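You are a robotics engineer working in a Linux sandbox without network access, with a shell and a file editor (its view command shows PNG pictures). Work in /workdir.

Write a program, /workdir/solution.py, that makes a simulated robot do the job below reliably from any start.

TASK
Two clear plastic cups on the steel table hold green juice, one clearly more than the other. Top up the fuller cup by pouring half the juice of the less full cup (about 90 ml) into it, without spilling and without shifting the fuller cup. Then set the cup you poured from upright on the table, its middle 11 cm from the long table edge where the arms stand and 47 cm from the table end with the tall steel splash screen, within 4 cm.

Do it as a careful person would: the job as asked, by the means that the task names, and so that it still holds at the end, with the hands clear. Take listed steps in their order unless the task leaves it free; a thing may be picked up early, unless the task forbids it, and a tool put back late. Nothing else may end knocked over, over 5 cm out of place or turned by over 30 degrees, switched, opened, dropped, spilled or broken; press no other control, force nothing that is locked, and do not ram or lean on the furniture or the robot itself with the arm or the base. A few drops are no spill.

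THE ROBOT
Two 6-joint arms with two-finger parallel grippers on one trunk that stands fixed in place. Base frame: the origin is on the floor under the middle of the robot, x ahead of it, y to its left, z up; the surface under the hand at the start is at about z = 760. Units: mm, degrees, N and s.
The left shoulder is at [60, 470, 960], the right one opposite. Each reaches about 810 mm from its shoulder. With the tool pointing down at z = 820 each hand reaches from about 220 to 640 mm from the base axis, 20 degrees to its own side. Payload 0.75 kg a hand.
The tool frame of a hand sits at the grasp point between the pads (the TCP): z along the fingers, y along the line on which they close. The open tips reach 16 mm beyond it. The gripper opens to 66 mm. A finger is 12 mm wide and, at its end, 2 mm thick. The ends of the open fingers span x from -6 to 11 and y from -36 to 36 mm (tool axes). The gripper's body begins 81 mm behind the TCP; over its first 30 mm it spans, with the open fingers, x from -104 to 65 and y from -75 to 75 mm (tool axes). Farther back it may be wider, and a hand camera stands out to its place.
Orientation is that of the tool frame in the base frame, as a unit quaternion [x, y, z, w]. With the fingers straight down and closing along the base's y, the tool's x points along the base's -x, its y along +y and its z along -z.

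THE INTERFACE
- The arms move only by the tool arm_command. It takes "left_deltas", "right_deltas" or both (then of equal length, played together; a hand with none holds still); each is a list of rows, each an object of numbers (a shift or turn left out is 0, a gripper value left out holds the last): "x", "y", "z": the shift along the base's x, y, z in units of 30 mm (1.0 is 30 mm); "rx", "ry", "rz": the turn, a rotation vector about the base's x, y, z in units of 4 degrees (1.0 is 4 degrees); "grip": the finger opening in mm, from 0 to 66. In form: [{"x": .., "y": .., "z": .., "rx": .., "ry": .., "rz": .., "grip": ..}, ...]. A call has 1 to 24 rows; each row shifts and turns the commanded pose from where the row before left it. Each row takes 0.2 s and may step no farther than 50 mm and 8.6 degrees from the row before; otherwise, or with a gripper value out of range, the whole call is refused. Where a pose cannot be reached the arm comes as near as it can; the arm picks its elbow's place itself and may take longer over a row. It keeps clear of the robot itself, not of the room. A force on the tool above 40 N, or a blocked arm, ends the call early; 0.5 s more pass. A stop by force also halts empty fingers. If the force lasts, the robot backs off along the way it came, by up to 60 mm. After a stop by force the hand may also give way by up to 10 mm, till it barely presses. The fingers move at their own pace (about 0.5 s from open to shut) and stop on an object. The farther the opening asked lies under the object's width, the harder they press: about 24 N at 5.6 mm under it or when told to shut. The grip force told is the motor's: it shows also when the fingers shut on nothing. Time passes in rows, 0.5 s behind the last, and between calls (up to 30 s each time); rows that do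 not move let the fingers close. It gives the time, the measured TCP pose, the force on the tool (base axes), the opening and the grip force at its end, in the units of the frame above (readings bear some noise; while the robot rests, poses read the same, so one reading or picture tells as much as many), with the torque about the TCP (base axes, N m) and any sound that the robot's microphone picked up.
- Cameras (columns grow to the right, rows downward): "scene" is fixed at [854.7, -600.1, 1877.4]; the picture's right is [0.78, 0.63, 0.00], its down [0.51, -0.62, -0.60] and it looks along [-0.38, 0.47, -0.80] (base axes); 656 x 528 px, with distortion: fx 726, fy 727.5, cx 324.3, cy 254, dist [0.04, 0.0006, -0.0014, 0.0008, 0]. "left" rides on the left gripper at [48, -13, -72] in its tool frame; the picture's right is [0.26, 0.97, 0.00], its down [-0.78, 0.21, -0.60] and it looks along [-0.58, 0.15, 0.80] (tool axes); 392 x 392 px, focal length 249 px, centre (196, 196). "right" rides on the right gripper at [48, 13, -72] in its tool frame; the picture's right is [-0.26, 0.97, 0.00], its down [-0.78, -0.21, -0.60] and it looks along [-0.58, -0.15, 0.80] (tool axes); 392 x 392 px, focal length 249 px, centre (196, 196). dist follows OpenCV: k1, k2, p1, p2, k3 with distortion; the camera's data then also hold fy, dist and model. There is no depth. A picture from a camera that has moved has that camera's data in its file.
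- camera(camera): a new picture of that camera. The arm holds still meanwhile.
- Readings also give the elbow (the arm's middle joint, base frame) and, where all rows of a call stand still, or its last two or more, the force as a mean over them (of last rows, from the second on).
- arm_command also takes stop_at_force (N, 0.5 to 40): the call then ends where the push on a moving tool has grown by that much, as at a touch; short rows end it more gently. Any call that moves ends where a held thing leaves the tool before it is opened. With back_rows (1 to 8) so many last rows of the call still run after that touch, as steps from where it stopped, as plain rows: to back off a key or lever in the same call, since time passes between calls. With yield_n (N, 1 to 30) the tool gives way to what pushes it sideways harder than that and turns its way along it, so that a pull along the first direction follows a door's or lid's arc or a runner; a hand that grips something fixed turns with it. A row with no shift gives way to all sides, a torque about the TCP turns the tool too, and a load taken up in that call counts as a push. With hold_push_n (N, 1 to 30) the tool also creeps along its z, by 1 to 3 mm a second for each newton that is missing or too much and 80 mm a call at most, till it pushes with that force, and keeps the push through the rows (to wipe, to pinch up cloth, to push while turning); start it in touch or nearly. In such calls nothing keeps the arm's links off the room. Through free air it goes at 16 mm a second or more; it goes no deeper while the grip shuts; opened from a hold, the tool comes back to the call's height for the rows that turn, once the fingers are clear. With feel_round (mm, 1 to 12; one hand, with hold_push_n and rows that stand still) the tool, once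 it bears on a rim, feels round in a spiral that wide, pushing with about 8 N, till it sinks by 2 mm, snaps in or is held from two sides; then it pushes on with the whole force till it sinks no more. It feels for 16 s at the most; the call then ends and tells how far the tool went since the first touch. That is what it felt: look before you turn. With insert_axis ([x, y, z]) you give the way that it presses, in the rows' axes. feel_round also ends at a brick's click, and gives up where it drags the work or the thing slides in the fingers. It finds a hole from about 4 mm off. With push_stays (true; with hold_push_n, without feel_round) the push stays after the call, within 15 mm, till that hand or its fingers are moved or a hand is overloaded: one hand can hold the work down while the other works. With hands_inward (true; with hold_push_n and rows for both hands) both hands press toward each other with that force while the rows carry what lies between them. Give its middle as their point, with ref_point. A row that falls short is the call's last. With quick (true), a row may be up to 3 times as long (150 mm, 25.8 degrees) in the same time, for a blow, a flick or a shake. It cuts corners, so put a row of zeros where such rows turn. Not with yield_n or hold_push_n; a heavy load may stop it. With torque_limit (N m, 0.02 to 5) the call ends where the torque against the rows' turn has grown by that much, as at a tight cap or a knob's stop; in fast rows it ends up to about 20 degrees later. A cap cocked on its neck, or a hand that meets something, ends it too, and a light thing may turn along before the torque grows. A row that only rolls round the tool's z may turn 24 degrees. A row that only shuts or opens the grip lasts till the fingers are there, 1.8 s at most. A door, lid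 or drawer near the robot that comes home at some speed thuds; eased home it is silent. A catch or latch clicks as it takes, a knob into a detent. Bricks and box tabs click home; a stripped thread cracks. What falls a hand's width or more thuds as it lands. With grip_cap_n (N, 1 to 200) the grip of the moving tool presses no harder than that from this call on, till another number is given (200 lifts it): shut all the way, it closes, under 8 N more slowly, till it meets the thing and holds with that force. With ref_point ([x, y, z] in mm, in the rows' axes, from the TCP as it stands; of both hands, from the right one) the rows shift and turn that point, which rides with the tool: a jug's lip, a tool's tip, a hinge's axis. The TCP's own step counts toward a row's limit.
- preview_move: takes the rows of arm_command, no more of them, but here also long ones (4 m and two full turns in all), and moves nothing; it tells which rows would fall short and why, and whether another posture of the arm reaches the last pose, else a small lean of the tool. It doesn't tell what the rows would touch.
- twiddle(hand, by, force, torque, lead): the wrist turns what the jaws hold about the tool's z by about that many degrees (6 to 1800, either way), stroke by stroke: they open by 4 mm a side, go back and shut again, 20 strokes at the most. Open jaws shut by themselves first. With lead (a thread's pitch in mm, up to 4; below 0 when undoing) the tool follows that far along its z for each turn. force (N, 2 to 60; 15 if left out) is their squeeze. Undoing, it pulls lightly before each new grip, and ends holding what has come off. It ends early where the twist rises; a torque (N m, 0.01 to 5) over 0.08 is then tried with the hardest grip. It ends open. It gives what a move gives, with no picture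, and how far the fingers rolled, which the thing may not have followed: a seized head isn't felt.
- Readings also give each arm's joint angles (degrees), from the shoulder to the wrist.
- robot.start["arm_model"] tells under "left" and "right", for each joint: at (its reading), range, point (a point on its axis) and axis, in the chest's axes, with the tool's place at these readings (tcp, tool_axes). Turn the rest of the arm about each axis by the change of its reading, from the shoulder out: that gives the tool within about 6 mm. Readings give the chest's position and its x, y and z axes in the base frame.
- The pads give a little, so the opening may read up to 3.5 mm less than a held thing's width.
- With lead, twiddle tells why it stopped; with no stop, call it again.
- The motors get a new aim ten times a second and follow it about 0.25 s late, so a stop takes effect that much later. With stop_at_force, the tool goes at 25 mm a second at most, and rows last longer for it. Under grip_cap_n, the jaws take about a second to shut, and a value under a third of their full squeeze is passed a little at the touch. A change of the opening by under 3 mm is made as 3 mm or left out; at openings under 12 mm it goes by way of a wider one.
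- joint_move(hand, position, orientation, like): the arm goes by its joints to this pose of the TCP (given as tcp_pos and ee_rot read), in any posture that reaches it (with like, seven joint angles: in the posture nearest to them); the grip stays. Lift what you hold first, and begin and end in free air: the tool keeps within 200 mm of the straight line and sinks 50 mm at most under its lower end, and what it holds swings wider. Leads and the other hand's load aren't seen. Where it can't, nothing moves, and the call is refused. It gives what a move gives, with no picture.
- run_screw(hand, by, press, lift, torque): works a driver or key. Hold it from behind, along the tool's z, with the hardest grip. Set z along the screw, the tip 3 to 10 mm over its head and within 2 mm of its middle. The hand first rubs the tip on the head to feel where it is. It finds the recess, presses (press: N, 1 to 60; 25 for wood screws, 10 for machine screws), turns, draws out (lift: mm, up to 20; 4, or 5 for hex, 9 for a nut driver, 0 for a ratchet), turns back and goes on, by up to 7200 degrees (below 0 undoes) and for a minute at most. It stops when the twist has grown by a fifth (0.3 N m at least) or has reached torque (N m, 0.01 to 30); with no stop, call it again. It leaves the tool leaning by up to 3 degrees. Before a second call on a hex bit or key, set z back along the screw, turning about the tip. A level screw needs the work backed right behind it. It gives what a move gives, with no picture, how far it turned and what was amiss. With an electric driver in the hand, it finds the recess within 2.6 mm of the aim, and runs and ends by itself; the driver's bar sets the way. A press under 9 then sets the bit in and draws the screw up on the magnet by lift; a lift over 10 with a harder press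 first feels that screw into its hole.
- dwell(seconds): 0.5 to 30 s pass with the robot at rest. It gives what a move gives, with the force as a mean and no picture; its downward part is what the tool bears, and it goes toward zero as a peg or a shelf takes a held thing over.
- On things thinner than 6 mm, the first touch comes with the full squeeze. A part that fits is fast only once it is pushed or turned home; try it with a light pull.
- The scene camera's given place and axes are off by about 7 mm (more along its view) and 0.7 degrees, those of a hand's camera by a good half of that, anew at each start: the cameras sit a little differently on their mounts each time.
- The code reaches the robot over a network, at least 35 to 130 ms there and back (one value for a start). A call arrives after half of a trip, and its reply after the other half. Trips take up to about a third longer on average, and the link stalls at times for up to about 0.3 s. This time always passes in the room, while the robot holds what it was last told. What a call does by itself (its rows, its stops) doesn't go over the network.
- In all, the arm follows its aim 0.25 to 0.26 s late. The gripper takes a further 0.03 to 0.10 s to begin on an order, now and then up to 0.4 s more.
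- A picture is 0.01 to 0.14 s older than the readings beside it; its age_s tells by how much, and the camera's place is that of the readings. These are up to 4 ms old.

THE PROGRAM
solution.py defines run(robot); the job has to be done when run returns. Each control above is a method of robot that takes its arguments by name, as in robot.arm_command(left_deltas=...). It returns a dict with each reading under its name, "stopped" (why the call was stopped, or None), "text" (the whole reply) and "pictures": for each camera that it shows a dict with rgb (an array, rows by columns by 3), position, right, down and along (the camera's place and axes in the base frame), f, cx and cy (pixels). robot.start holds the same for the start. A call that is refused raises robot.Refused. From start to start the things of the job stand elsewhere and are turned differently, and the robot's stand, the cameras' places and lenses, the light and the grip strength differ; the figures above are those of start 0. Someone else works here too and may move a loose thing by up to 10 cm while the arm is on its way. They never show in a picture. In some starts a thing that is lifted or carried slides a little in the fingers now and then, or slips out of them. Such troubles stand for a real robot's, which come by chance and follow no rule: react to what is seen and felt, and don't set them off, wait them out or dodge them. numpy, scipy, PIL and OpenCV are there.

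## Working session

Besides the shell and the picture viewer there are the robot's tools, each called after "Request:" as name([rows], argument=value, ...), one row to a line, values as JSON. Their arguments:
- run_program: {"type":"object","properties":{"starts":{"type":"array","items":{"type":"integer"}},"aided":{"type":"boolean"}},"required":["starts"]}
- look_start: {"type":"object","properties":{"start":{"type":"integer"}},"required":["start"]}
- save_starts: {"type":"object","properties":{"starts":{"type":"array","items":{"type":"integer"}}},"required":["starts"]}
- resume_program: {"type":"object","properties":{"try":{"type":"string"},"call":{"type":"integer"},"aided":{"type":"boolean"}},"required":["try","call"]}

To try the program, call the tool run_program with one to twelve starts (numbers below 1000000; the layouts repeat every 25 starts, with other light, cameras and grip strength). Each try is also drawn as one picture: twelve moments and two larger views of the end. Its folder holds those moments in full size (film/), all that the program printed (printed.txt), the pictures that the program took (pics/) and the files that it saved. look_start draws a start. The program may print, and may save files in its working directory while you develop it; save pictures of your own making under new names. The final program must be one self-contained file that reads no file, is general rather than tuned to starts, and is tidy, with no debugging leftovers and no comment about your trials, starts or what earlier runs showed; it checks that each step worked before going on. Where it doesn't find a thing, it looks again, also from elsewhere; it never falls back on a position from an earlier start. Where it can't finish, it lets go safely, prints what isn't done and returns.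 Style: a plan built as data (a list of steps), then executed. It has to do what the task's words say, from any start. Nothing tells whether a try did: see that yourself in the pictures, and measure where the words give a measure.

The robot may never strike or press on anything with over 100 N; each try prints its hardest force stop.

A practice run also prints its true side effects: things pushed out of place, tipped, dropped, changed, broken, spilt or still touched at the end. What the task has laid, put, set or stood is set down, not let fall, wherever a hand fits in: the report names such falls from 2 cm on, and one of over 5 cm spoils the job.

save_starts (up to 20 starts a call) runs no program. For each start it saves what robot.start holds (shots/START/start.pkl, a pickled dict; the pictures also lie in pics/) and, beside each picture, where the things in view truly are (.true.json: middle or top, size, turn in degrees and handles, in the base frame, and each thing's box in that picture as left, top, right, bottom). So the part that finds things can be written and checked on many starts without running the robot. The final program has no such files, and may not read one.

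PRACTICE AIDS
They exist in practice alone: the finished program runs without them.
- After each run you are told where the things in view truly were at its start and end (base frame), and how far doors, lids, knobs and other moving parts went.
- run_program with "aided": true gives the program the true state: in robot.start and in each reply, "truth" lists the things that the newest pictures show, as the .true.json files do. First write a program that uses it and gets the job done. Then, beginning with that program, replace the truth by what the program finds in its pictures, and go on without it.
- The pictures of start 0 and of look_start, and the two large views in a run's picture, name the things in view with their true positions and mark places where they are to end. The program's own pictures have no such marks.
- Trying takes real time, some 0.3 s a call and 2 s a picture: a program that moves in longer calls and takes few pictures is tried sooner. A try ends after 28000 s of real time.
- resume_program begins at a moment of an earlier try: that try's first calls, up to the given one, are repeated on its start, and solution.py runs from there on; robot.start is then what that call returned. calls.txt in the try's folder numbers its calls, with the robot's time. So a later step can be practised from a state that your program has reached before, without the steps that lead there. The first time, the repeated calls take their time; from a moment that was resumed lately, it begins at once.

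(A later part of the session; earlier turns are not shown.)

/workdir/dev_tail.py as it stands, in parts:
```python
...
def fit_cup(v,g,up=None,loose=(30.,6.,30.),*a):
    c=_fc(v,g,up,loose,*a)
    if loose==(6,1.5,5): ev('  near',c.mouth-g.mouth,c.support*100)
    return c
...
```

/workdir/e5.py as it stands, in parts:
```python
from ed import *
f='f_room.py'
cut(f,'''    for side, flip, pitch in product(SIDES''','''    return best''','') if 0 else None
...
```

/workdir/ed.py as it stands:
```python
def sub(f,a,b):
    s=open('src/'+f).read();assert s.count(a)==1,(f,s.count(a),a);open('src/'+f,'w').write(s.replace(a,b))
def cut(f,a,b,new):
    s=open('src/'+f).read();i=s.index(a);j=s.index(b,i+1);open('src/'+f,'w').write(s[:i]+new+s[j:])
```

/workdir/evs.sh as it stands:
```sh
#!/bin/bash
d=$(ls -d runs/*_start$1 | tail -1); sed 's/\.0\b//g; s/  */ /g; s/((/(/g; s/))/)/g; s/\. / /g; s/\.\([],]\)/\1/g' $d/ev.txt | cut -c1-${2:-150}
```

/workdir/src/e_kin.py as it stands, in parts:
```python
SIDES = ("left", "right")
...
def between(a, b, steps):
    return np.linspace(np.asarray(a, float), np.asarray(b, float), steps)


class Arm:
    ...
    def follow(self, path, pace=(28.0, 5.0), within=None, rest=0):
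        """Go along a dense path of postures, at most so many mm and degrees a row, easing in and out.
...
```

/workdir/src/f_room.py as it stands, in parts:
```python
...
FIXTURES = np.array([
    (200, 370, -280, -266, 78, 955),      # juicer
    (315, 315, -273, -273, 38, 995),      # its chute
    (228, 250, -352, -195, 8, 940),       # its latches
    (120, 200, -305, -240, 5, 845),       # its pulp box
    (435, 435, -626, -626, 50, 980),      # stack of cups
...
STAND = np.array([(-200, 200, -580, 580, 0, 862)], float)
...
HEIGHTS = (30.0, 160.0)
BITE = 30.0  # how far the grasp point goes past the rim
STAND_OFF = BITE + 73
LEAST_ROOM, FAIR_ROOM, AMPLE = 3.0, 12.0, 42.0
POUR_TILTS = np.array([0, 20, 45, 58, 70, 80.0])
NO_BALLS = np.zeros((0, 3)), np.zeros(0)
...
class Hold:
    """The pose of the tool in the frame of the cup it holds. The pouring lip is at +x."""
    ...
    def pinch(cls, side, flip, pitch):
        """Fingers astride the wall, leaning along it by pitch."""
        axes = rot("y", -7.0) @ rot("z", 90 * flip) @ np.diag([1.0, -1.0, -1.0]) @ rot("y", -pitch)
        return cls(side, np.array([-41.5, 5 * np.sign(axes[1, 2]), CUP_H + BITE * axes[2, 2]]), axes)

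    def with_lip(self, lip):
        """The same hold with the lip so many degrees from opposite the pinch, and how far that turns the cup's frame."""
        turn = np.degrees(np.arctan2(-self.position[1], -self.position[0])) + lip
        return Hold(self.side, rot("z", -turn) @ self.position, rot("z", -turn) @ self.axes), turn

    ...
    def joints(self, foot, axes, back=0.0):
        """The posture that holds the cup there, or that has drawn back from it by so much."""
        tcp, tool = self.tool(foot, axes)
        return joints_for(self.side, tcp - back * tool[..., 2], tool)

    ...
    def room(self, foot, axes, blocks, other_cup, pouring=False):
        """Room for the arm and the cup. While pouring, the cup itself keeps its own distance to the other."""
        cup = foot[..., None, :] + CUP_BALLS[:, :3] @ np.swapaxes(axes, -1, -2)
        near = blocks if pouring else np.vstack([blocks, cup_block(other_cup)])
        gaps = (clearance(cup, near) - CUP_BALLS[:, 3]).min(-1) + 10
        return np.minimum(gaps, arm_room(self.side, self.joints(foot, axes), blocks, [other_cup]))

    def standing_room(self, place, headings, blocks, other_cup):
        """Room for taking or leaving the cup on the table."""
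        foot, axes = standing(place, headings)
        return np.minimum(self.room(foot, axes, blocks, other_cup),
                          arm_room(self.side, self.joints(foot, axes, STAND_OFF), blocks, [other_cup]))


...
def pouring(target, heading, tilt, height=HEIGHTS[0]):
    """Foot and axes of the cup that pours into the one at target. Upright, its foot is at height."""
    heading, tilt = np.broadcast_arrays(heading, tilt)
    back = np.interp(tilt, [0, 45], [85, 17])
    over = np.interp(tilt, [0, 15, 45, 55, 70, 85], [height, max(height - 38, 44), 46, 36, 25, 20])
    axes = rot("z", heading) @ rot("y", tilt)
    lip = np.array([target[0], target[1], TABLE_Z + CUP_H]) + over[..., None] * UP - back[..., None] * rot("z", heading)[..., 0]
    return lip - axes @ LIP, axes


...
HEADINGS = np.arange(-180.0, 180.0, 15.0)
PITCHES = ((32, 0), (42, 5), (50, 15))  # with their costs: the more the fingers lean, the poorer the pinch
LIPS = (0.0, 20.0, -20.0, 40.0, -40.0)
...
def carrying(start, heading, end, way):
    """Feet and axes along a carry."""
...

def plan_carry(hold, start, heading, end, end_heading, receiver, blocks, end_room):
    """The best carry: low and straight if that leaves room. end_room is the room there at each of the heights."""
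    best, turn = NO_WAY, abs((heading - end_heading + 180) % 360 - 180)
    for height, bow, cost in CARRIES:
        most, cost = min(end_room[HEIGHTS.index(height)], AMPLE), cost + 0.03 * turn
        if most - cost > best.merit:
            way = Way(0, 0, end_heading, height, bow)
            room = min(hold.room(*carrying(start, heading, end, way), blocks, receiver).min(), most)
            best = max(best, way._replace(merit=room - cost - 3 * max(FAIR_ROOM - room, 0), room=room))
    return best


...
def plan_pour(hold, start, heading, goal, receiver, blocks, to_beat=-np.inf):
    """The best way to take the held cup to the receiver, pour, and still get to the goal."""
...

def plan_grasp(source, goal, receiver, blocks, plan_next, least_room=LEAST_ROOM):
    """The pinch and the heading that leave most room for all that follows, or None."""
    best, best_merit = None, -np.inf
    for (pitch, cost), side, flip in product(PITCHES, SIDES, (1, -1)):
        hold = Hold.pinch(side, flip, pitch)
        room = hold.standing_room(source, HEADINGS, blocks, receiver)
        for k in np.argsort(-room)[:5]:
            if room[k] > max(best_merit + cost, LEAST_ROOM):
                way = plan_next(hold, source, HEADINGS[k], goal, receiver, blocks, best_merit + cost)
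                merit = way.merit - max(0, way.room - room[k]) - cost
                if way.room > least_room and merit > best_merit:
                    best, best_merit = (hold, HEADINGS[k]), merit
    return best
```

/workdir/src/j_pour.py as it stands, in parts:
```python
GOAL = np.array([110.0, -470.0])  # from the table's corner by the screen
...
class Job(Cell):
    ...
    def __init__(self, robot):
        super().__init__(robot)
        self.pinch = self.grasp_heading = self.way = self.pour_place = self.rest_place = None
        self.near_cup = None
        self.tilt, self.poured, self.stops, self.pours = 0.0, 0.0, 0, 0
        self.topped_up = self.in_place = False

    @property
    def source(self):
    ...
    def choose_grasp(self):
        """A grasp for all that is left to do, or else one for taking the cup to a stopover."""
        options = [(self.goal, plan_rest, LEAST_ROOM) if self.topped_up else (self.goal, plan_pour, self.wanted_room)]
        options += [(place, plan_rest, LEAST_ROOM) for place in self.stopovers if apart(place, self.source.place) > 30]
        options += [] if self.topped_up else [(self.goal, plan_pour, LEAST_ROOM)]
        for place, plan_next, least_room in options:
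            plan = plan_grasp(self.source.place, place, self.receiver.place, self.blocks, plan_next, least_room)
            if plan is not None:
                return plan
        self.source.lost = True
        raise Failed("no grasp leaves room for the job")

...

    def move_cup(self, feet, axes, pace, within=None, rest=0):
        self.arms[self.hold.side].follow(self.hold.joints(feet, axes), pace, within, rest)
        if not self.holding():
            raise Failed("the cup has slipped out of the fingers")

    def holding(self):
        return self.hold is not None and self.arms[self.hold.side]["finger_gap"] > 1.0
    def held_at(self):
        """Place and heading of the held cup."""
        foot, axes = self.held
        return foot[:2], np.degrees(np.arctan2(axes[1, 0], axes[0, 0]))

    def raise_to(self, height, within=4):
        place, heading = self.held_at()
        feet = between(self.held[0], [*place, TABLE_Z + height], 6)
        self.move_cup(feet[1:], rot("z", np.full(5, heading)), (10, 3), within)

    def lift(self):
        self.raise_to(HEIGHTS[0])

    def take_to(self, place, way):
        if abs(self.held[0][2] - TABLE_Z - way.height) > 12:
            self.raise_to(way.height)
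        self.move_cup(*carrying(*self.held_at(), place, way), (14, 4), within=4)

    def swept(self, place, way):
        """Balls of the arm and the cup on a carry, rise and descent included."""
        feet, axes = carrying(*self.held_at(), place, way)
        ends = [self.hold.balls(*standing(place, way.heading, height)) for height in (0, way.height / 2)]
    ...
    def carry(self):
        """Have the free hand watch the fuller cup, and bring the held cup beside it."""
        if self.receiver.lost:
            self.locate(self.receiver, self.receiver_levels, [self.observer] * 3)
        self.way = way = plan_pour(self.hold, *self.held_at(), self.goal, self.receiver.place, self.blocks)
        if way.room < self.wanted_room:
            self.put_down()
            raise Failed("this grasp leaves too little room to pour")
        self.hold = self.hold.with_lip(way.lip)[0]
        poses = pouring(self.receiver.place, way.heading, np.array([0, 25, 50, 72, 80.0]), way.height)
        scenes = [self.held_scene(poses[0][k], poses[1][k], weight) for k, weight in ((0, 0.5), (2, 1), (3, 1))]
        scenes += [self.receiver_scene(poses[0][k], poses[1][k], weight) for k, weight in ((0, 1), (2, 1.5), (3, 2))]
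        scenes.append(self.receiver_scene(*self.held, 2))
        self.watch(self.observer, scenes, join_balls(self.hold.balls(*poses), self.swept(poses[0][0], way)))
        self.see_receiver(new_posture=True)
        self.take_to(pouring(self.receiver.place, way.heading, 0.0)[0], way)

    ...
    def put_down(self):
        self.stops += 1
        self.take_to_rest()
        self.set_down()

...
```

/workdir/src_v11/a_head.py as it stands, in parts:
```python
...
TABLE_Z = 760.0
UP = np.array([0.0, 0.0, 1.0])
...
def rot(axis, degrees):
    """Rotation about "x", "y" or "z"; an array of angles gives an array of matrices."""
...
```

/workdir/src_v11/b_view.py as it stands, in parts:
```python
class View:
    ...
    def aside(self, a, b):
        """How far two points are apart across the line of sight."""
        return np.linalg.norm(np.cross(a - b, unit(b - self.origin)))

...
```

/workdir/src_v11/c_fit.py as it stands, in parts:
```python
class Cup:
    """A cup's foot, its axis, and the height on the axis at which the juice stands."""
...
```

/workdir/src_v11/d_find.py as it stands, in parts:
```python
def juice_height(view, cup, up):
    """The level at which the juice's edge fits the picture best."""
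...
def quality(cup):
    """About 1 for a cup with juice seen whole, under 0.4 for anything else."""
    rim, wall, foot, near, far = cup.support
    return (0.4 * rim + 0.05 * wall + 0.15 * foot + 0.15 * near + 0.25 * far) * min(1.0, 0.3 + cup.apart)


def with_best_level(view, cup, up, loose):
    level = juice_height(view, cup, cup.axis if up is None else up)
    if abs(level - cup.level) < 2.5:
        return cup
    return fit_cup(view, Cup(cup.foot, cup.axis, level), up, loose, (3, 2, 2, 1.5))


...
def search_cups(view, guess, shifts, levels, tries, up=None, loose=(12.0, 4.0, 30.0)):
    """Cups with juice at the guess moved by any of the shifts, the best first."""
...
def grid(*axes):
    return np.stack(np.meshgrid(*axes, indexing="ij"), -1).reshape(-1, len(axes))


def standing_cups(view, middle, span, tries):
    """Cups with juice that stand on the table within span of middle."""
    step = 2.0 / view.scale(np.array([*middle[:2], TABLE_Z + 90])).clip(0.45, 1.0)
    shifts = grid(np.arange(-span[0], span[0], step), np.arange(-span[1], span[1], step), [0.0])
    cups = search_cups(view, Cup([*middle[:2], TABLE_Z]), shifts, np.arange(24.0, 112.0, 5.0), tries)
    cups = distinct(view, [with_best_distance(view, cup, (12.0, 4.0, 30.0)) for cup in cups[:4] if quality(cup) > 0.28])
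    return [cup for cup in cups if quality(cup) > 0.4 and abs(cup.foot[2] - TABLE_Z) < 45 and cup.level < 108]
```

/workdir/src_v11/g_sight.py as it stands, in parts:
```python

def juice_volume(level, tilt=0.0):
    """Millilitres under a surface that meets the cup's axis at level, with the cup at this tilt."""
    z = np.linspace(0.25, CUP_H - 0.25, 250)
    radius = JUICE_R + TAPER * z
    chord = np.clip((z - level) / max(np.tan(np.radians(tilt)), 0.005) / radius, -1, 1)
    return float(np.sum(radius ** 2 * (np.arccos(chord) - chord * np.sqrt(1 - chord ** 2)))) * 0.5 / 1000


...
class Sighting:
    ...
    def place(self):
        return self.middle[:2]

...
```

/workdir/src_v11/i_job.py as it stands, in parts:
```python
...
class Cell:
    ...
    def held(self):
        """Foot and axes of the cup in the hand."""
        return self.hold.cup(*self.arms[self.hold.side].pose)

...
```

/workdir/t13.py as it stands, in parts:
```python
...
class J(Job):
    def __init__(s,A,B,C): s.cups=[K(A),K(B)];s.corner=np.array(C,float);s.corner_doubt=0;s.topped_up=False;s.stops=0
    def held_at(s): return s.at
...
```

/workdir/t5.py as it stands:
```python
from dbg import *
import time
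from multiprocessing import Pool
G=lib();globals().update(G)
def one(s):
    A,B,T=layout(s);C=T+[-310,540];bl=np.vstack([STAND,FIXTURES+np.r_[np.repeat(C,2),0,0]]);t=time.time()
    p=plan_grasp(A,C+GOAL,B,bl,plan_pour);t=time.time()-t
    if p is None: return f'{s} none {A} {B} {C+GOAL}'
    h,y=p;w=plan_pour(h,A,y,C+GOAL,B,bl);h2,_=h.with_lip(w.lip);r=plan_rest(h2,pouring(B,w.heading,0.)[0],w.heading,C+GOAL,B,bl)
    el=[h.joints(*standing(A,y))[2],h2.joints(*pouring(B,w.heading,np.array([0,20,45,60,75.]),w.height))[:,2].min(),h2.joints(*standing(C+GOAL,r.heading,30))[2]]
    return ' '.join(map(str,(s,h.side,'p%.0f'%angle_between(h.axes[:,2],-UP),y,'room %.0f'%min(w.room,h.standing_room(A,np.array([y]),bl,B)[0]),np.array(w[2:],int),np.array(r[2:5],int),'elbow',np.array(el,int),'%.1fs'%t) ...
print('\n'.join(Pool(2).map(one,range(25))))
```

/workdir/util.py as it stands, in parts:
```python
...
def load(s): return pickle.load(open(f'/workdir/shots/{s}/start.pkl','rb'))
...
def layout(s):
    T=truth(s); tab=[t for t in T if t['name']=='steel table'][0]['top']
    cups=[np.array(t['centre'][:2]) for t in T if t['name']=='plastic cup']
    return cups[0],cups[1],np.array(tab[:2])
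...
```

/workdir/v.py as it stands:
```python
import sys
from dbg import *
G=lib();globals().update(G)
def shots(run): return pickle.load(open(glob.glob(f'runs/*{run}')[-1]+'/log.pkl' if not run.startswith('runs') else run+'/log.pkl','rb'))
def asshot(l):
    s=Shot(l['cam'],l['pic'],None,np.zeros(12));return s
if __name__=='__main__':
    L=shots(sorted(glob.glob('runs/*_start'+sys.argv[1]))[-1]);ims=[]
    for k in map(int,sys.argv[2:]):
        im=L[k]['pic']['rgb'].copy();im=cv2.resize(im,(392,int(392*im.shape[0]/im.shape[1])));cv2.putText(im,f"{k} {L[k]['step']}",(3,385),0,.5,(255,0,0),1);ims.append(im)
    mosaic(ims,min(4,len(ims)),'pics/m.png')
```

```bash
cd /workdir; ./evs.sh 507 | sed -n '/STEP carry/,/STEP check/p' | head -60; python3 v.py 507 11 12 14 15 17 18
```

```text
STEP carry t62
 shot 9 left t68 [([507, 51, 848], 3), ([440, -129, 823], 0)]
 scan left [([ 438.6, -123.1, 849.6]), 'L74 q0.72')]
 ok cpu1 Way(merit=(13.241593175049111), room=(17.484879152515433), heading=(-45), height=30, bow=0, lip=20)
STEP pour t73
 shot 10 left t74 [([346, -30, 850], 6), ([440, -129, 823], 0)]
 scan left [([ 438.4, -125.6, 849.4]), 'L73.9 q0.70')]
 held [344.5 -34.7 852.8] tilt 0.2 ([-4.4, 4.2, -3.8]), 'a7 d6 L52.7 q0.65') gap 7 poured 0
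 shot 11 left t80 [([361, -44, 891], 26), ([440, -129, 823], 0)]
 held [357.8 -46.2 891.1] tilt 24.5 ([-1.7, -2 , -2.9]), 'a3 d4.9 L50.9 q0.69') gap 5.9 poured 0
 held [357.8 -46.2 891.1] tilt 24.5 ([-1.7, -2 , -2.9]), 'a3 d4.9 L50.9 q0.69') gap 5.9 poured 0
 shot 12 left t84 [([373, -61, 921], 45), ([440, -129, 823], 0)]
 scan left []
 shot 13 left t84 [([373, -61, 921], 45), ([440, -129, 823], 0)]
 scan left []
FAILED the fuller cup is not seen where it was
STEP carry t90
 shot 14 left t95 [([349, -33, 856], 2), ([440, -129, 823], 0)]
 scan left [([343 , -33.2, 886.3]), 'L51.1 q0.53')]
 scan left [([ 472.4, -132.3, 839.9]), 'L15.7 q0.47'), ([367.8, -58.6, 841.7]), 'L74.9 q0.45')]
 shot 15 left t108 [([349, -32, 856], 2), ([440, -129, 823], 0)]
 scan left [([340.6, -51.9, 839.4]), 'L77.6 q0.44')]
 shot 16 left t108 [([349, -32, 856], 2), ([440, -129, 823], 0)]
 scan left [([341 , -50.5, 839 ]), 'L78.8 q0.45')]
FAILED the fuller cup is not seen where it was
STEP carry t108
 shot 17 left t120 [([349, -32, 855], 2), ([440, -129, 823], 0)]
 scan left [([398.5, -52.2, 846.7]), 'L63.9 q0.49')]
 scan left [([ 433.7, -133.8, 852.1]), 'L73.8 q0.89'), ([399.2, -52.5, 846.3]), 'L63.9 q0.48')]
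 shot 18 left t124 [([349, -32, 855], 2), ([440, -129, 823], 0)]
 scan left [([ 433.9, -132.7, 850.5]), 'L73.8 q0.93')]
 ok cpu3.7 Way(merit=(37.80324012547655), room=42, heading=(-60), height=30, bow=0, lip=20)
STEP pour t127
 shot 19 left t128 [([373, -19, 856], 2), ([440, -129, 823], 0)]
 scan left [([ 433.3, -131.3, 850.8]), 'L73.7 q0.93')]
 held [370.5 -19.1 852.9] tilt 0.2 ([-1.5, -3.7, 2.9]), 'a5 d2 L52.3 q0.69') gap 5.9 poured 0
 shot 20 left t132 [([384, -29, 889], 25), ([440, -129, 823], 0)]
 held [377.5 -33.6 890.3] tilt 24.4 ([-3.4, 0.6, -0.9]), 'a1 d3.4 L51.5 q0.70') gap 5.3 poured 0
 held [377.5 -33.6 890.3] tilt 24.4 ([-3.4, 0.6, -0.9]), 'a1 d3.4 L51.5 q0.70') gap 5.3 poured 0
 shot 21 left t135 [([396, -50, 917], 44), ([440, -129, 823], 0)]
 scan left [([ 433.7, -131.6, 850.5]), 'L73.8 q0.87')]
 held [392.3 -53.5 918 ] tilt 44.7 ([-1.2, 1.2, 0.5]), 'a1 d1.6 L49.2 q0.72') gap 5.3 poured 0
 held [392.3 -53.5 918 ] tilt 44.7 ([-1.2, 1.2, 0.5]), 'a1 d1.6 L49.2 q0.72') gap 5.3 poured 0
 shot 22 left t145 [([390, -48, 924], 59), ([440, -129, 823], 0)]
 scan left [([ 433.2, -131.2, 851.1]), 'L73.6 q0.89')]
 held [387.2 -51.6 925.1] tilt 59 ([-2.4, -3.5, -1.9]), 'a4 d3.3 L44 q0.63') gap 5.3 poured -2
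 shot 23 left t148 [([392, -47, 925], 60), ([440, -129, 823], 0)]
 scan left [([ 433.4, -131.4, 850.8]), 'L73.7 q0.91')]
 held [389.4 -50.6 927 ] tilt 60.8 ([-4.3, -2.8, -2.6]), 'a5 d3.1 L43.3 q0.71') gap 5.3 poured -1
 shot 24 left t152 [([392, -47, 927], 63), ([440, -129, 823], 0)]
 scan left [([ 433.9, -131.6, 850.6]), 'L73.8 q0.92')]
 held [389.3 -51.9 928.4] tilt 63.1 ([-3.7, -2.1, -1.8]), 'a4 d2.7 L41.6 q0.70') gap 5.3 poured -1
 shot 25 left t155 [([390, -48, 927], 65), ([440, -129, 823], 0)]
 scan left [([ 431.5, -130.2, 851.2]), 'L76.5 q0.88')]
 held [386.9 -52.9 927.7] tilt 65.1 ([-3.5, -1.7, -1.4]), 'a3 d2.6 L37.1 q0.66') gap 5.3 poured 11
 shot 26 left t158 [([391, -48, 930], 66), ([440, -129, 823], 0)]
 scan left [([ 431.2, -130.1, 851.2]), 'L80.6 q0.93')]
 held [389.4 -53.2 932 ] tilt 67 ([-1 , -1.1, -1.6]), 'a2 d2.4 L23.7 q0.77') gap 5.3 poured 30
 shot 27 left t162 [([393, -47, 931], 68), ([440, -129, 823], 0)]
 scan left [([ 431.5, -130.2, 851.1]), 'L84.5 q0.94')]
```

View /workdir/pics/m.png

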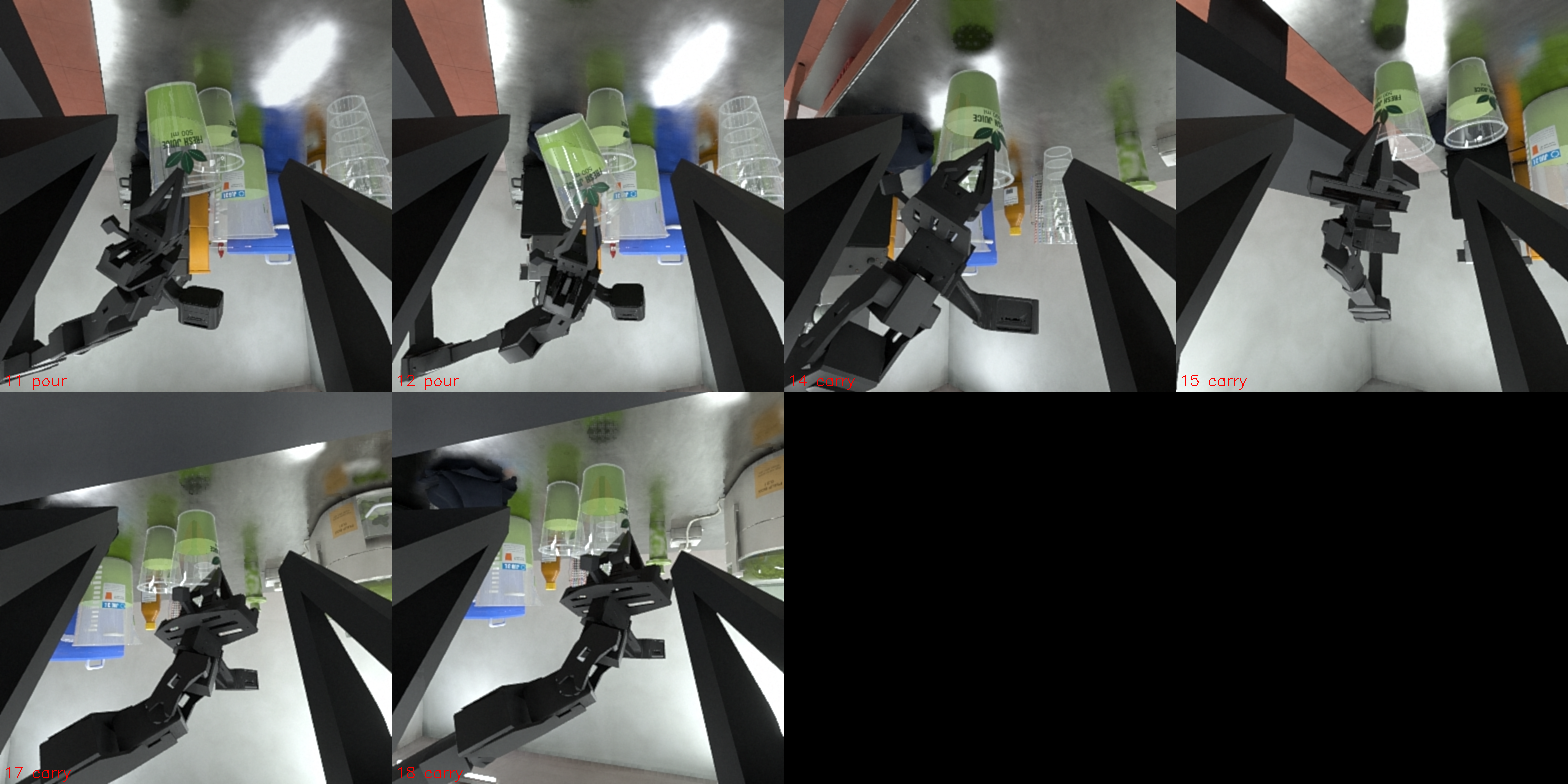

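```bash
cd /workdir; cat > t15.py <<'E'
from v import *
import re
# how the cup hangs at the first look, in the frame of the pinch (x: away from the fingers)
for r in sorted(glob.glob('runs/*')):
    if int(r.split('/')[1][:3])<12 or not glob.glob(r+'/log.pkl'): continue
    ev=open(r+'/ev.txt').read();L=pickle.load(open(r+'/log.pkl','rb'))
    ks=[k for k,l in enumerate(L) if l['step']=='pour' and l['held'] is not None]
    if not ks: continue
    k=ks[0];l=L[k];s=asshot(l);foot,axes=l['held'];lip=float(re.search(r'lip=\(?(-?[\d.]+)',ev).group(1))
    g=Cup(foot,axes[:,2],52.4)
    cs=search_cups(s,g,grid(*[np.arange(-21,22,3.)]*3),[52.4],4,UP,(6.,5.,15.))+[fit_cup(s,g,UP,(4.,5.,10.))]
    c=max(cs,key=quality);A=axes@rot('z',-lip)
    print(r[5:],re.search(r"\('(left|right)'.*",ev).group(0),'lip',lip,'axis',np.degrees(c.axis@A)[:2].round(0),'mouth',((c.mouth-g.mouth)@A).round(0),'q%.2f'%quality(c),'true tilt',min(l['truth'],key=lambda t:np.linalg.norm(np.array(t[0])-foot))[1])
for s in (20,24,14,6,17,8):
    A,B,T=layout(s);C=T+[-310,540];bl=np.vstack([STAND,FIXTURES+np.r_[np.repeat(C,2),0,0]])
    h,y=plan_grasp(A,C+GOAL,B,bl,plan_pour);w=plan_pour(h,A,y,C+GOAL,B,bl);h2,_=h.with_lip(w.lip)
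    print(s,h.side,h.axes[:,2],h2.joints(*pouring(B,w.heading,POUR_TILTS,w.height))[:,2].round(),h2.room(*pouring(B,w.heading,POUR_TILTS,w.height),bl,B,True).round())
E
python3 t15.py
```

```text
Traceback (most recent call last):
  File "/workdir/t15.py", line 9, in <module>
    k=ks[0];l=L[k];s=asshot(l);foot,axes=l['held'];lip=float(re.search(r'lip=\(?(-?[\d.]+)',ev).group(1))
                                                             ^^^^^^^^^^^^^^^^^^^^^^^^^^^^^^^^^^^^^^^^
AttributeError: 'NoneType' object has no attribute 'group'
```

```bash
cd /workdir; sed -i "s/lip=float(re.search(r'lip=\\\\(?(-?\[\\\\d.\]+)',ev).group(1))/m=re.search(r'lip=\\\\(?(-?[\\\\d.]+)',ev);lip=float(m.group(1)) if m else 0./" t15.py; grep -n "lip=" t15.py | head -2; python3 t15.py
```

```text
9:    k=ks[0];l=L[k];s=asshot(l);foot,axes=l['held'];m=re.search(r'lip=\(?(-?[\d.]+)',ev);lip=float(m.group(1)) if m else 0.
012_start214 ('left', (-60.0), 'pitch 33') lip 0.0 axis [ 4. -4.] mouth [  0.  -3. -18.] q0.69 true tilt 5
012_start319 ('left', (75.0), 'pitch 50') lip 0.0 axis [-1.  3.] mouth [-13. -10. -15.] q0.48 true tilt 10
012_start409 ('right', (15.0), 'pitch 33') lip 0.0 axis [ 0. -4.] mouth [ 1. -6. -2.] q0.88 true tilt 3
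012_start413 ('right', (30.0), 'pitch 33') lip 0.0 axis [ 4. -3.] mouth [  1.   0. -19.] q0.77 true tilt 5
012_start415 ('right', (0.0), 'pitch 33') lip 0.0 axis [-1. -3.] mouth [-7.  3. -2.] q0.57 true tilt 3
012_start420 ('right', (30.0), 'pitch 33') lip 0.0 axis [  0. -10.] mouth [ 4. -2. -4.] q0.80 true tilt 10
014_start506 ('left', (60.0), 'pitch 33') lip 20.0 axis [-1.  6.] mouth [-2.  3.  1.] q0.79 true tilt 6
014_start507 ('right', (-15.0), 'pitch 42') lip 20.0 axis [ 2. -6.] mouth [-6. -2. -4.] q0.48 true tilt 6
014_start511 ('right', (-45.0), 'pitch 42') lip 20.0 axis [ 3. -6.] mouth [-2. -8. -1.] q0.63 true tilt 6
014_start516 ('right', (-45.0), 'pitch 33') lip 40.0 axis [-1. -4.] mouth [-12.  -8.   4.] q0.61 true tilt 4
014_start519 ('left', (75.0), 'pitch 33') lip 0.0 axis [ 0. -0.] mouth [-4. -2.  2.] q0.57 true tilt 1
014_start520 ('left', (-90.0), 'pitch 33') lip -20.0 axis [  0. -10.] mouth [ -2. -10.   3.] q0.63 true tilt 10
014_start523 ('right', (-45.0), 'pitch 42') lip 20.0 axis [ 2. -4.] mouth [-2. -0. -3.] q0.71 true tilt 5
014_start524 ('left', (-45.0), 'pitch 42') lip -20.0 axis [ 2. -4.] mouth [ 1. -4. -2.] q0.53 true tilt 6
20 left [ 0.1   0.53 -0.84] [63. 70. 74. 75. 76. 76.] [27. 40. 48. 51. 38. 26.]
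24 left [ 0.09  0.67 -0.74] [60. 65. 69. 70. 70. 70.] [20. 31. 37. 39. 30. 20.]
14 left [ 0.1   0.53 -0.84] [74. 73. 69. 69. 67. 66.] [48. 47. 39. 37. 35. 26.]
6 left [ 0.09 -0.67 -0.74] [76. 76. 74. 73. 72. 71.] [27. 34. 47. 46. 44. 41.]
17 left [ 0.1  -0.53 -0.84] [76. 75. 71. 70. 68. 67.] [47. 51. 42. 40. 37. 33.]
8 right [ 0.1   0.53 -0.84] [66. 76. 84. 87. 89. 90.] [31. 52. 58. 61. 54. 43.]
```

```bash
cd /workdir; rm -rf src_v12; cp -r src src_v12; cat ed.py; cat > e1.py <<'E'
from ed import *
sub('f_room.py','''    def with_lip(self, lip):''','''    def hanging(self):
        """The hold once the lifted cup has swung a little between the pads, toward the line of the fingers."""
        return Hold(self.side, self.position, rot("x", -SWING * np.sign(self.axes[1, 2])) @ self.axes)

    def with_lip(self, lip):''')
sub('f_room.py','STAND_OFF = BITE + 73\n','STAND_OFF = BITE + 73\nSWING = 6.0\n')
sub('f_room.py','back = np.interp(tilt, [0, 45], [85, 17])','back = np.interp(tilt, [0, 45], [80, 17])')
sub('f_room.py','''            room = min(hold.room(*carrying(start, heading, end, way), blocks, receiver).min(), most)
''','''            room = min(least_after_start(hold.room(*carrying(start, heading, end, way), blocks, receiver)), most)
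''')
sub('f_room.py','''def plan_carry(''','''def least_after_start(rooms):
    """The least room on a path, not counting a first stretch that only leads out of a tight place."""
    leaving = np.cumprod(np.diff(rooms) > 0).sum()
    return rooms[leaving:].min()


def plan_carry(''')
cut('f_room.py','def plan_grasp(',None,'''def plan_grasp(source, goal, receiver, blocks, plan_next, least_room, hand_costs):
    """The pinch and the heading that leave most room for all that follows, or None."""
    best, best_merit = None, -np.inf
    for (pitch, cost), side, flip in product(PITCHES, SIDES, (1, -1)):
        hold, cost = Hold.pinch(side, flip, pitch), cost + hand_costs[side]
        room = hold.standing_room(source, HEADINGS, blocks, receiver)
        for k in np.argsort(-room)[:5]:
            if room[k] > max(best_merit + cost, least_room):
                way = plan_next(hold.hanging(), source, HEADINGS[k], goal, receiver, blocks, best_merit + cost)
                merit = way.merit - max(0, way.room - room[k]) - cost
                if way.room > least_room and merit > best_merit:
                    best, best_merit = (hold, HEADINGS[k]), merit
    return best
''')
E
cat ed.py >/dev/null
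```

```text
def sub(f,a,b):
    s=open('src/'+f).read();assert s.count(a)==1,(f,s.count(a),a);open('src/'+f,'w').write(s.replace(a,b))
def cut(f,a,b,new):
    s=open('src/'+f).read();i=s.index(a);j=s.index(b,i+1);open('src/'+f,'w').write(s[:i]+new+s[j:])
```

```bash
cd /workdir; cat > ed.py <<'E'
def sub(f,a,b):
    s=open('src/'+f).read();assert s.count(a)==1,(f,s.count(a),a);open('src/'+f,'w').write(s.replace(a,b))
def cut(f,a,b,new):
    s=open('src/'+f).read();i=s.index(a);j=s.index(b,i+1) if b else len(s);open('src/'+f,'w').write(s[:i]+new+s[j:])
E
python3 e1.py; cat > e2.py <<'E'
from ed import *
sub('j_pour.py','''        self.topped_up = self.in_place = False
''','''        self.topped_up = self.in_place = False
        self.hand_costs = dict.fromkeys(SIDES, 0.0)
''')
sub('j_pour.py','self.blocks, plan_next, least_room)','self.blocks, plan_next, least_room, self.hand_costs)')
sub('j_pour.py','''        self.raise_to(HEIGHTS[0])

    def take_to(self, place, way):
        if abs(self.held[0][2] - TABLE_Z - way.height) > 12:
            self.raise_to(way.height)
        self.move_cup(*carrying(*self.held_at(), place, way), (14, 4), within=4)
''','''        self.raise_to(HEIGHTS[0])
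        self.hold = self.pinch.hanging()

    def take_to(self, place, way):
        """Carry the cup to over a place, and set it straight on the way."""
        if abs(self.held[0][2] - TABLE_Z - way.height) > 12:
            self.raise_to(way.height)
        path = self.hold.joints(*carrying(*self.held_at(), place, way))
        self.move_holding(path + between(self.arms[self.hold.side].joints - path[0], np.zeros(6), len(path)), (14, 4), 4)
''')
sub('j_pour.py','''    def move_cup(self, feet, axes, pace, within=None, rest=0):
        self.arms[self.hold.side].follow(self.hold.joints(feet, axes), pace, within, rest)
''','''    def move_cup(self, feet, axes, pace, within=None, rest=0):
        self.move_holding(self.hold.joints(feet, axes), pace, within, rest)

    def move_holding(self, path, pace, within=None, rest=0):
        self.arms[self.hold.side].follow(path, pace, within, rest)
''')
sub('j_pour.py','''        if way.room < self.wanted_room:
            self.put_down()
''','''        if way.room < self.wanted_room:
            self.hand_costs[self.hold.side] += 10
            self.put_down()
''')
E
python3 e2.py; sed -i "s/p=plan_grasp(A,C+GOAL,B,bl,plan_pour)/p=plan_grasp(A,C+GOAL,B,bl,plan_pour,LEAST_ROOM,dict(left=0,right=0))/; s/h,y=p;w=plan_pour(h,/h0,y=p;h=h0.hanging();w=plan_pour(h,/; s/el=\[h.joints/el=[h0.joints/; s/angle_between(h.axes/angle_between(h0.axes/; s/min(w.room,h.standing_room/min(w.room,h0.standing_room/" t5.py; sed -i "s/s.stops=0/s.stops=0;s.hand_costs=dict(left=0,right=0)/; s/-UP)\$/-UP);j.hold=j.hold.hanging()/" t13.py; python3 t5.py; python3 t13.py 0
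```

```text
0 right p42 -60.0 room 42 [-60  30   0  20] [-30  30   0] elbow [75 73 75] 1.5s
1 right p33 -15.0 room 38 [-60  30   0   0] [-30  30   0] elbow [68 79 72] 0.7s
2 right p33 0.0 room 42 [-45  30   0   0] [ 0 30  0] elbow [72 97 71] 1.1s
3 right p42 -75.0 room 42 [-60  30   0  20] [-30  30   0] elbow [79 81 75] 1.4s
4 right p33 45.0 room 28 [-60  30   0 -20] [-15  30   0] elbow [73 73 70] 2.2s
5 right p33 60.0 room 38 [-60  30   0   0] [ 0 30  0] elbow [79 79 71] 1.3s
6 left p42 75.0 room 25 [ 30  30 -40   0] [75 30 40] elbow [113  63 105] 3.6s
7 right p42 -15.0 room 22 [-30  30 -40  40] [ 0 30  0] elbow [60 79 72] 2.4s
8 right p42 -45.0 room 37 [-60  30   0   0] [-15  30   0] elbow [84 71 71] 1.8s
9 right p42 -30.0 room 27 [-45  30   0   0] [ 0 30  0] elbow [75 84 63] 3.8s
10 right p42 -45.0 room 40 [-45  30   0  40] [ 0 30  0] elbow [72 70 72] 2.3s
11 right p42 -45.0 room 19 [-45  30   0   0] [-15  30   0] elbow [68 87 59] 4.2s
12 right p33 30.0 room 27 [-75  30   0 -20] [-15  30   0] elbow [79 63 70] 2.4s
13 right p33 30.0 room 31 [-60  30  40   0] [ 0 30  0] elbow [81 70 71] 2.5s
14 left p42 -30.0 room 31 [-135   30    0    0] [-30  30   0] elbow [90 67 91] 2.5s
15 right p42 0.0 room 34 [-45  30   0  20] [-15  30   0] elbow [69 82 74] 2.4s
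16 right p42 -60.0 room 42 [-45  30   0  40] [ 0 30  0] elbow [71 71 72] 2.0s
17 left p33 75.0 room 23 [ 30  30 -90  20] [30 30 40] elbow [ 83  64 114] 0.9s
18 right p42 -45.0 room 42 [-45  30   0  40] [ 0 30  0] elbow [80 72 72] 1.9s
19 right p42 -15.0 room 3 [-45  30   0  20] [-15  30   0] elbow [51 80 74] 1.0s
20 right p42 15.0 room 26 [-45  30   0   0] [ 0 30  0] elbow [80 85 63] 6.8s
21 right p42 -60.0 room 27 [-60  30   0   0] [-15  30   0] elbow [91 64 75] 4.3s
22 right p42 -30.0 room 27 [-45  30   0  20] [15 30  0] elbow [63 68 64] 4.2s
23 right p50 -60.0 room 21 [-45  30   0  20] [ 0 30  0] elbow [73 86 62] 13.1s
24 left p50 -60.0 room 19 [-150   30    0  -20] [-75  30   0] elbow [89 62 99] 1.2s
25 cases
0/0 r42 pour42 rest42@0 3s
1/0 r33 pour42 rest42@0 1s
2/0 r33 pour42 rest42@0 2s
3/0 r42 pour42 rest42@0 3s
4/0 r33 pour28 rest42@0 2s
5/0 r33 pour42 rest42@0 2s
6/0 l42 pour25 rest42@0 4s
7/0 r42 pour42 rest42@0 2s
8/0 r42 pour37 rest41@0 3s
9/0 r42 pour27 rest28@0 7s
10/0 r42 pour40 rest42@0 4s
11/0 r42 pour19 rest19@0 8s
12/0 r33 pour27 rest42@0 3s
13/0 r33 pour42 rest42@0 3s
14/0 l42 pour31 rest31@0 2s
15/0 r42 pour34 rest37@0 1s
16/0 r42 pour42 rest42@0 4s
17/0 l33 pour23 rest32@0 1s
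18/0 r42 pour42 rest42@0 2s
19/0 r50 pour27 rest38@0 2s
20/0 r42 pour26 rest28@0 5s
21/0 r42 pour27 rest42@0 4s
22/0 r42 pour28 rest28@0 2s
23/0 r50 pour21 rest21@0 13s
24/0 l50 pour19 rest42@0 2s
```

```bash
cd /workdir; ./evs.sh 523 | sed -n '/STEP grasp/,$p' | cut -c1-170 | head -60; cat runs/014_start523/printed.txt | head
```

```text
STEP grasp t61
 shot 8 right t66 [([388, 43, 823], 0), ([456, -92, 823], 0)]
 near [ 0 -0 -0.2] [75 9.1 0 80 75.6]
 near [ 0.1 0 -0.2] [77.8 9.1 0 86.2 73.2]
 ok cpu0.3 9.8
STEP lift t70
 ok cpu0 
STEP carry t73
 shot 9 left t83 [([390, 48, 853], 6), ([456, -92, 823], 0)]
 scan left [([457.7, -89.5, 848.5]), 'L74.3 q0.96')]
 ok cpu1.5 Way(merit=(12.103450891241788), room=(15.537381582906615), heading=(-30), height=30, bow=0, lip=20)
STEP pour t86
 shot 10 left t87 [([339, -22, 851], 5), ([456, -92, 823], 0)]
 scan left [([454.1, -90.7, 850.1]), 'L74.5 q0.95')]
 held [339.9 -25.6 854.5] tilt 0.2 ([-1.7, 1.8, -3.1]), 'a4 d4.7 L53 q0.71') gap 7.6 poured 0
 shot 11 left t92 [([353, -37, 892], 24), ([456, -92, 823], 0)]
 held [354.2 -35.5 892 ] tilt 24.4 ([-2.7, -2 , -0.4]), 'a2 d1.9 L51.6 q0.73') gap 7.6 poured 0
 held [354.2 -35.5 892 ] tilt 24.4 ([-2.7, -2 , -0.4]), 'a2 d1.9 L51.6 q0.73') gap 7.6 poured 0
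TEXT 95.4 stopped in row 7 (right hand): the held thing left the tool; the commanded pose is now the measured one []
FAILED the right arm was stopped: stopped in row 7 (right hand): the held thing left the tool; the commanded pose is now the measured one
STEP reach t101
 shot 12 right t112 [([369, -5, 823], 0), ([456, -92, 823], 0)]
 scan right [([369.3, -5.9, 848.5]), 'L50.7 q0.81')]
 shot 13 right t126 [([369, -5, 823], 0), ([456, -92, 823], 0)]
 scan right [([367.6, -4 , 849.6]), 'L52.1 q0.62')]
 ok cpu11.8 ('right', (-45), 'pitch 42')
STEP grasp t126
 shot 14 right t130 [([369, -5, 823], 0), ([456, -92, 823], 0)]
 near [ 0.3 -0.2 -0.8] [80.6 9.1 0 30.8 56.1]
 near [ 0.3 -0.2 -0.8] [81.9 9.1 0 36.9 56.1]
 ok cpu0.3 10.6
STEP lift t136
 ok cpu0 
STEP carry t139
 shot 15 left t146 [([372, 3, 853], 7), ([456, -92, 823], 0)]
 scan left [([453.3, -91.6, 849.4]), 'L73.9 q0.95')]
 ok cpu1.4 Way(merit=(12.038121243314126), room=(15.460920021461053), heading=(-30), height=30, bow=0, lip=20)
STEP pour t148
 shot 16 left t149 [([338, -23, 847], 6), ([456, -92, 823], 0)]
 scan left [([454.2, -91.7, 849.8]), 'L74 q0.98')]
 held [339.7 -26.7 851.6] tilt 0.1 ([-3.8, -1.6, -5.4]), 'a6 d5.9 L51.8 q0.73') gap 7.6 poured 0
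 shot 17 left t154 [([355, -35, 894], 26), ([456, -92, 823], 0)]
 held [356.2 -35.6 893.7] tilt 24.4 ([-1.4, -1.8, -0.7]), 'a1 d3 L51.1 q0.80') gap 7.6 poured 0
 held [356.2 -35.6 893.7] tilt 24.4 ([-1.4, -1.8, -0.7]), 'a1 d3 L51.1 q0.80') gap 7.6 poured 0
 shot 18 left t158 [([375, -45, 924], 45), ([456, -92, 823], 0)]
 scan left [([454.1, -91.8, 850.3]), 'L74.4 q0.98')]
 held [374.3 -45.1 922.5] tilt 44.4 ([-0.4, -4.2, -0.7]), 'a1 d2.3 L49.3 q0.81') gap 7.6 poured 0
 held [374.3 -45.1 922.5] tilt 44.4 ([-0.4, -4.2, -0.7]), 'a1 d2.3 L49.3 q0.81') gap 7.6 poured 0
 shot 19 left t166 [([375, -43, 927], 59), ([456, -92, 823], 0)]
 scan left [([454.3, -92.5, 849.7]), 'L74.1 q0.96')]
 held [374 -44.1 926.3] tilt 58.7 ([ 0.5, -4.3, -1.4]), 'a1 d1.2 L42.5 q0.81') gap 7.6 poured -2
 shot 20 left t169 [([374, -46, 927], 61), ([456, -92, 823], 0)]
 scan left [([454.4, -92.8, 849.5]), 'L74.1 q0.96')]
 held [374.1 -46.7 925.8] tilt 60.9 ([-0.1, -3.2, -1.5]), 'a1 d1.3 L41.4 q0.80') gap 7.6 poured -2
 shot 21 left t172 [([374, -44, 930], 63), ([456, -92, 823], 0)]
 scan left [([454.3, -92.4, 849.7]), 'L74.2 q0.94')]
 held [373.8 -44.5 929.7] tilt 62.7 ([ 0.1, -3.8, -2.1]), 'a1 d1.3 L39.9 q0.87') gap 7.3 poured -1
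 shot 22 left t176 [([374, -45, 929], 66), ([456, -92, 823], 0)]
 scan left [([454.2, -91.8, 850 ]), 'L78.4 q0.93')]
 held [373.3 -46.1 927.4] tilt 65.3 ([ 0.2, -3.7, -0.6]), 'a0 d1.4 L30.7 q0.86') gap 7.3 poured 19
pour: the right arm was stopped: stopped in row 7 (right hand): the held thing left the tool; the commanded pose is now the measured one
poured 86 ml of 171 ml
the cup stands 15 mm from its place
```

```bash
cd /workdir; cat > e3.py <<'E'
from ed import *
sub('d_find.py','''def juice_volume(''','''def same_cup(view, guess, loose):
    """A standing cup, fitted from where it is thought to be. Juice seen beside it does not count against it."""
    starts = [(guess, (9, 6, 4, 3, 2, 2, 1.5)),
              (Cup(guess.foot, guess.axis, juice_height(view, guess, guess.axis)), (3, 2, 2, 1.5))]
    cups = [with_best_level(view, fit_cup(view, start, None, loose, reaches), None, loose) for start, reaches in starts]
    for cup in cups:
        cup.apart = 1.0
    return max(cups, key=quality)


def juice_volume(''')
sub('f_room.py','PITCHES = ((32, 0), (42, 5), (50, 15))','PITCHES = ((32, 0), (42, 10), (50, 22))')
E
python3 e3.py; cat > t16.py <<'E'
from v import *
from multiprocessing import Pool
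def one(r):
    L=pickle.load(open(r+'/log.pkl','rb'));out=[];ref=None;A=[];B=[];Q=[];D=[]
    for k,l in enumerate(L):
        if l['step'] not in('carry','pour','check the pour') or len(l['truth'])<2 or l['cam']=='scene': continue
        T=np.array(l['truth'][1][0],float)
        s=asshot(l)
        if abs(T[2]-823)>3: T=np.array(l['truth'][0][0],float)
        cs=[c for c in standing_cups(s,T,(22,22),3) if c.level>66]
        if l['step']=='carry':
            g=same_cup(s,Cup([*T[:2],TABLE_Z],UP,74),(8,3,10))
            c=max(cs+[g],key=quality);ref=((c.foot-s.origin)@s.axes,c.axis@s.axes,c.level)
            A.append('|%.1f'%cs[0].level if cs else '|-');B.append('|%.1f'%g.level);Q.append('|%.2f'%quality(g));continue
        if ref is None: continue
        gs=Cup(s.origin+s.axes@ref[0],s.axes@ref[1],ref[2]);g=same_cup(s,gs,(1.5,1,30))
        A.append('%.1f'%cs[0].level if cs and quality(cs[0])>.45 else '----');B.append('%.1f'%g.level);Q.append('%.2f'%quality(g));D.append(s.aside(g.mouth,gs.mouth))
    return r[5:]+'\n  a '+' '.join(A)+'\n  b '+' '.join(B)+'\n  q min %s aside max %.1f'%(min(q.strip('|') for q in Q),max(D))
R=[r for r in sorted(glob.glob('runs/*')) if int(r.split('/')[1][:3]) in(11,14) and glob.glob(r+'/log.pkl')]
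print('\n'.join(Pool(2).map(one,R)))
E
python3 t16.py
```

```text
Traceback (most recent call last):
  File "/workdir/e3.py", line 2, in <module>
    sub('d_find.py','''def juice_volume(''','''def same_cup(view, guess, loose):
    ~~~^^^^^^^^^^^^^^^^^^^^^^^^^^^^^^^^^^^^^^^^^^^^^^^^^^^^^^^^^^^^^^^^^^^^^^^^^
  File "/workdir/ed.py", line 2, in sub
    s=open('src/'+f).read();assert s.count(a)==1,(f,s.count(a),a);open('src/'+f,'w').write(s.replace(a,b))
                                   ^^^^^^^^^^^^^
AssertionError: ('d_find.py', 0, 'def juice_volume(')
multiprocessing.pool.RemoteTraceback: 
"""
Traceback (most recent call last):
  File "/workdir/t16.py", line 12, in one
    g=same_cup(s,Cup([*T[:2],TABLE_Z],UP,74),(8,3,10))
      ^^^^^^^^
NameError: name 'same_cup' is not defined
"""

The above exception was the direct cause of the following exception:

Traceback (most recent call last):
  File "/workdir/t16.py", line 20, in <module>
    print('\n'.join(Pool(2).map(one,R)))
                    ~~~~~~~~~~~^^^^^^^
NameError: name 'same_cup' is not defined
```

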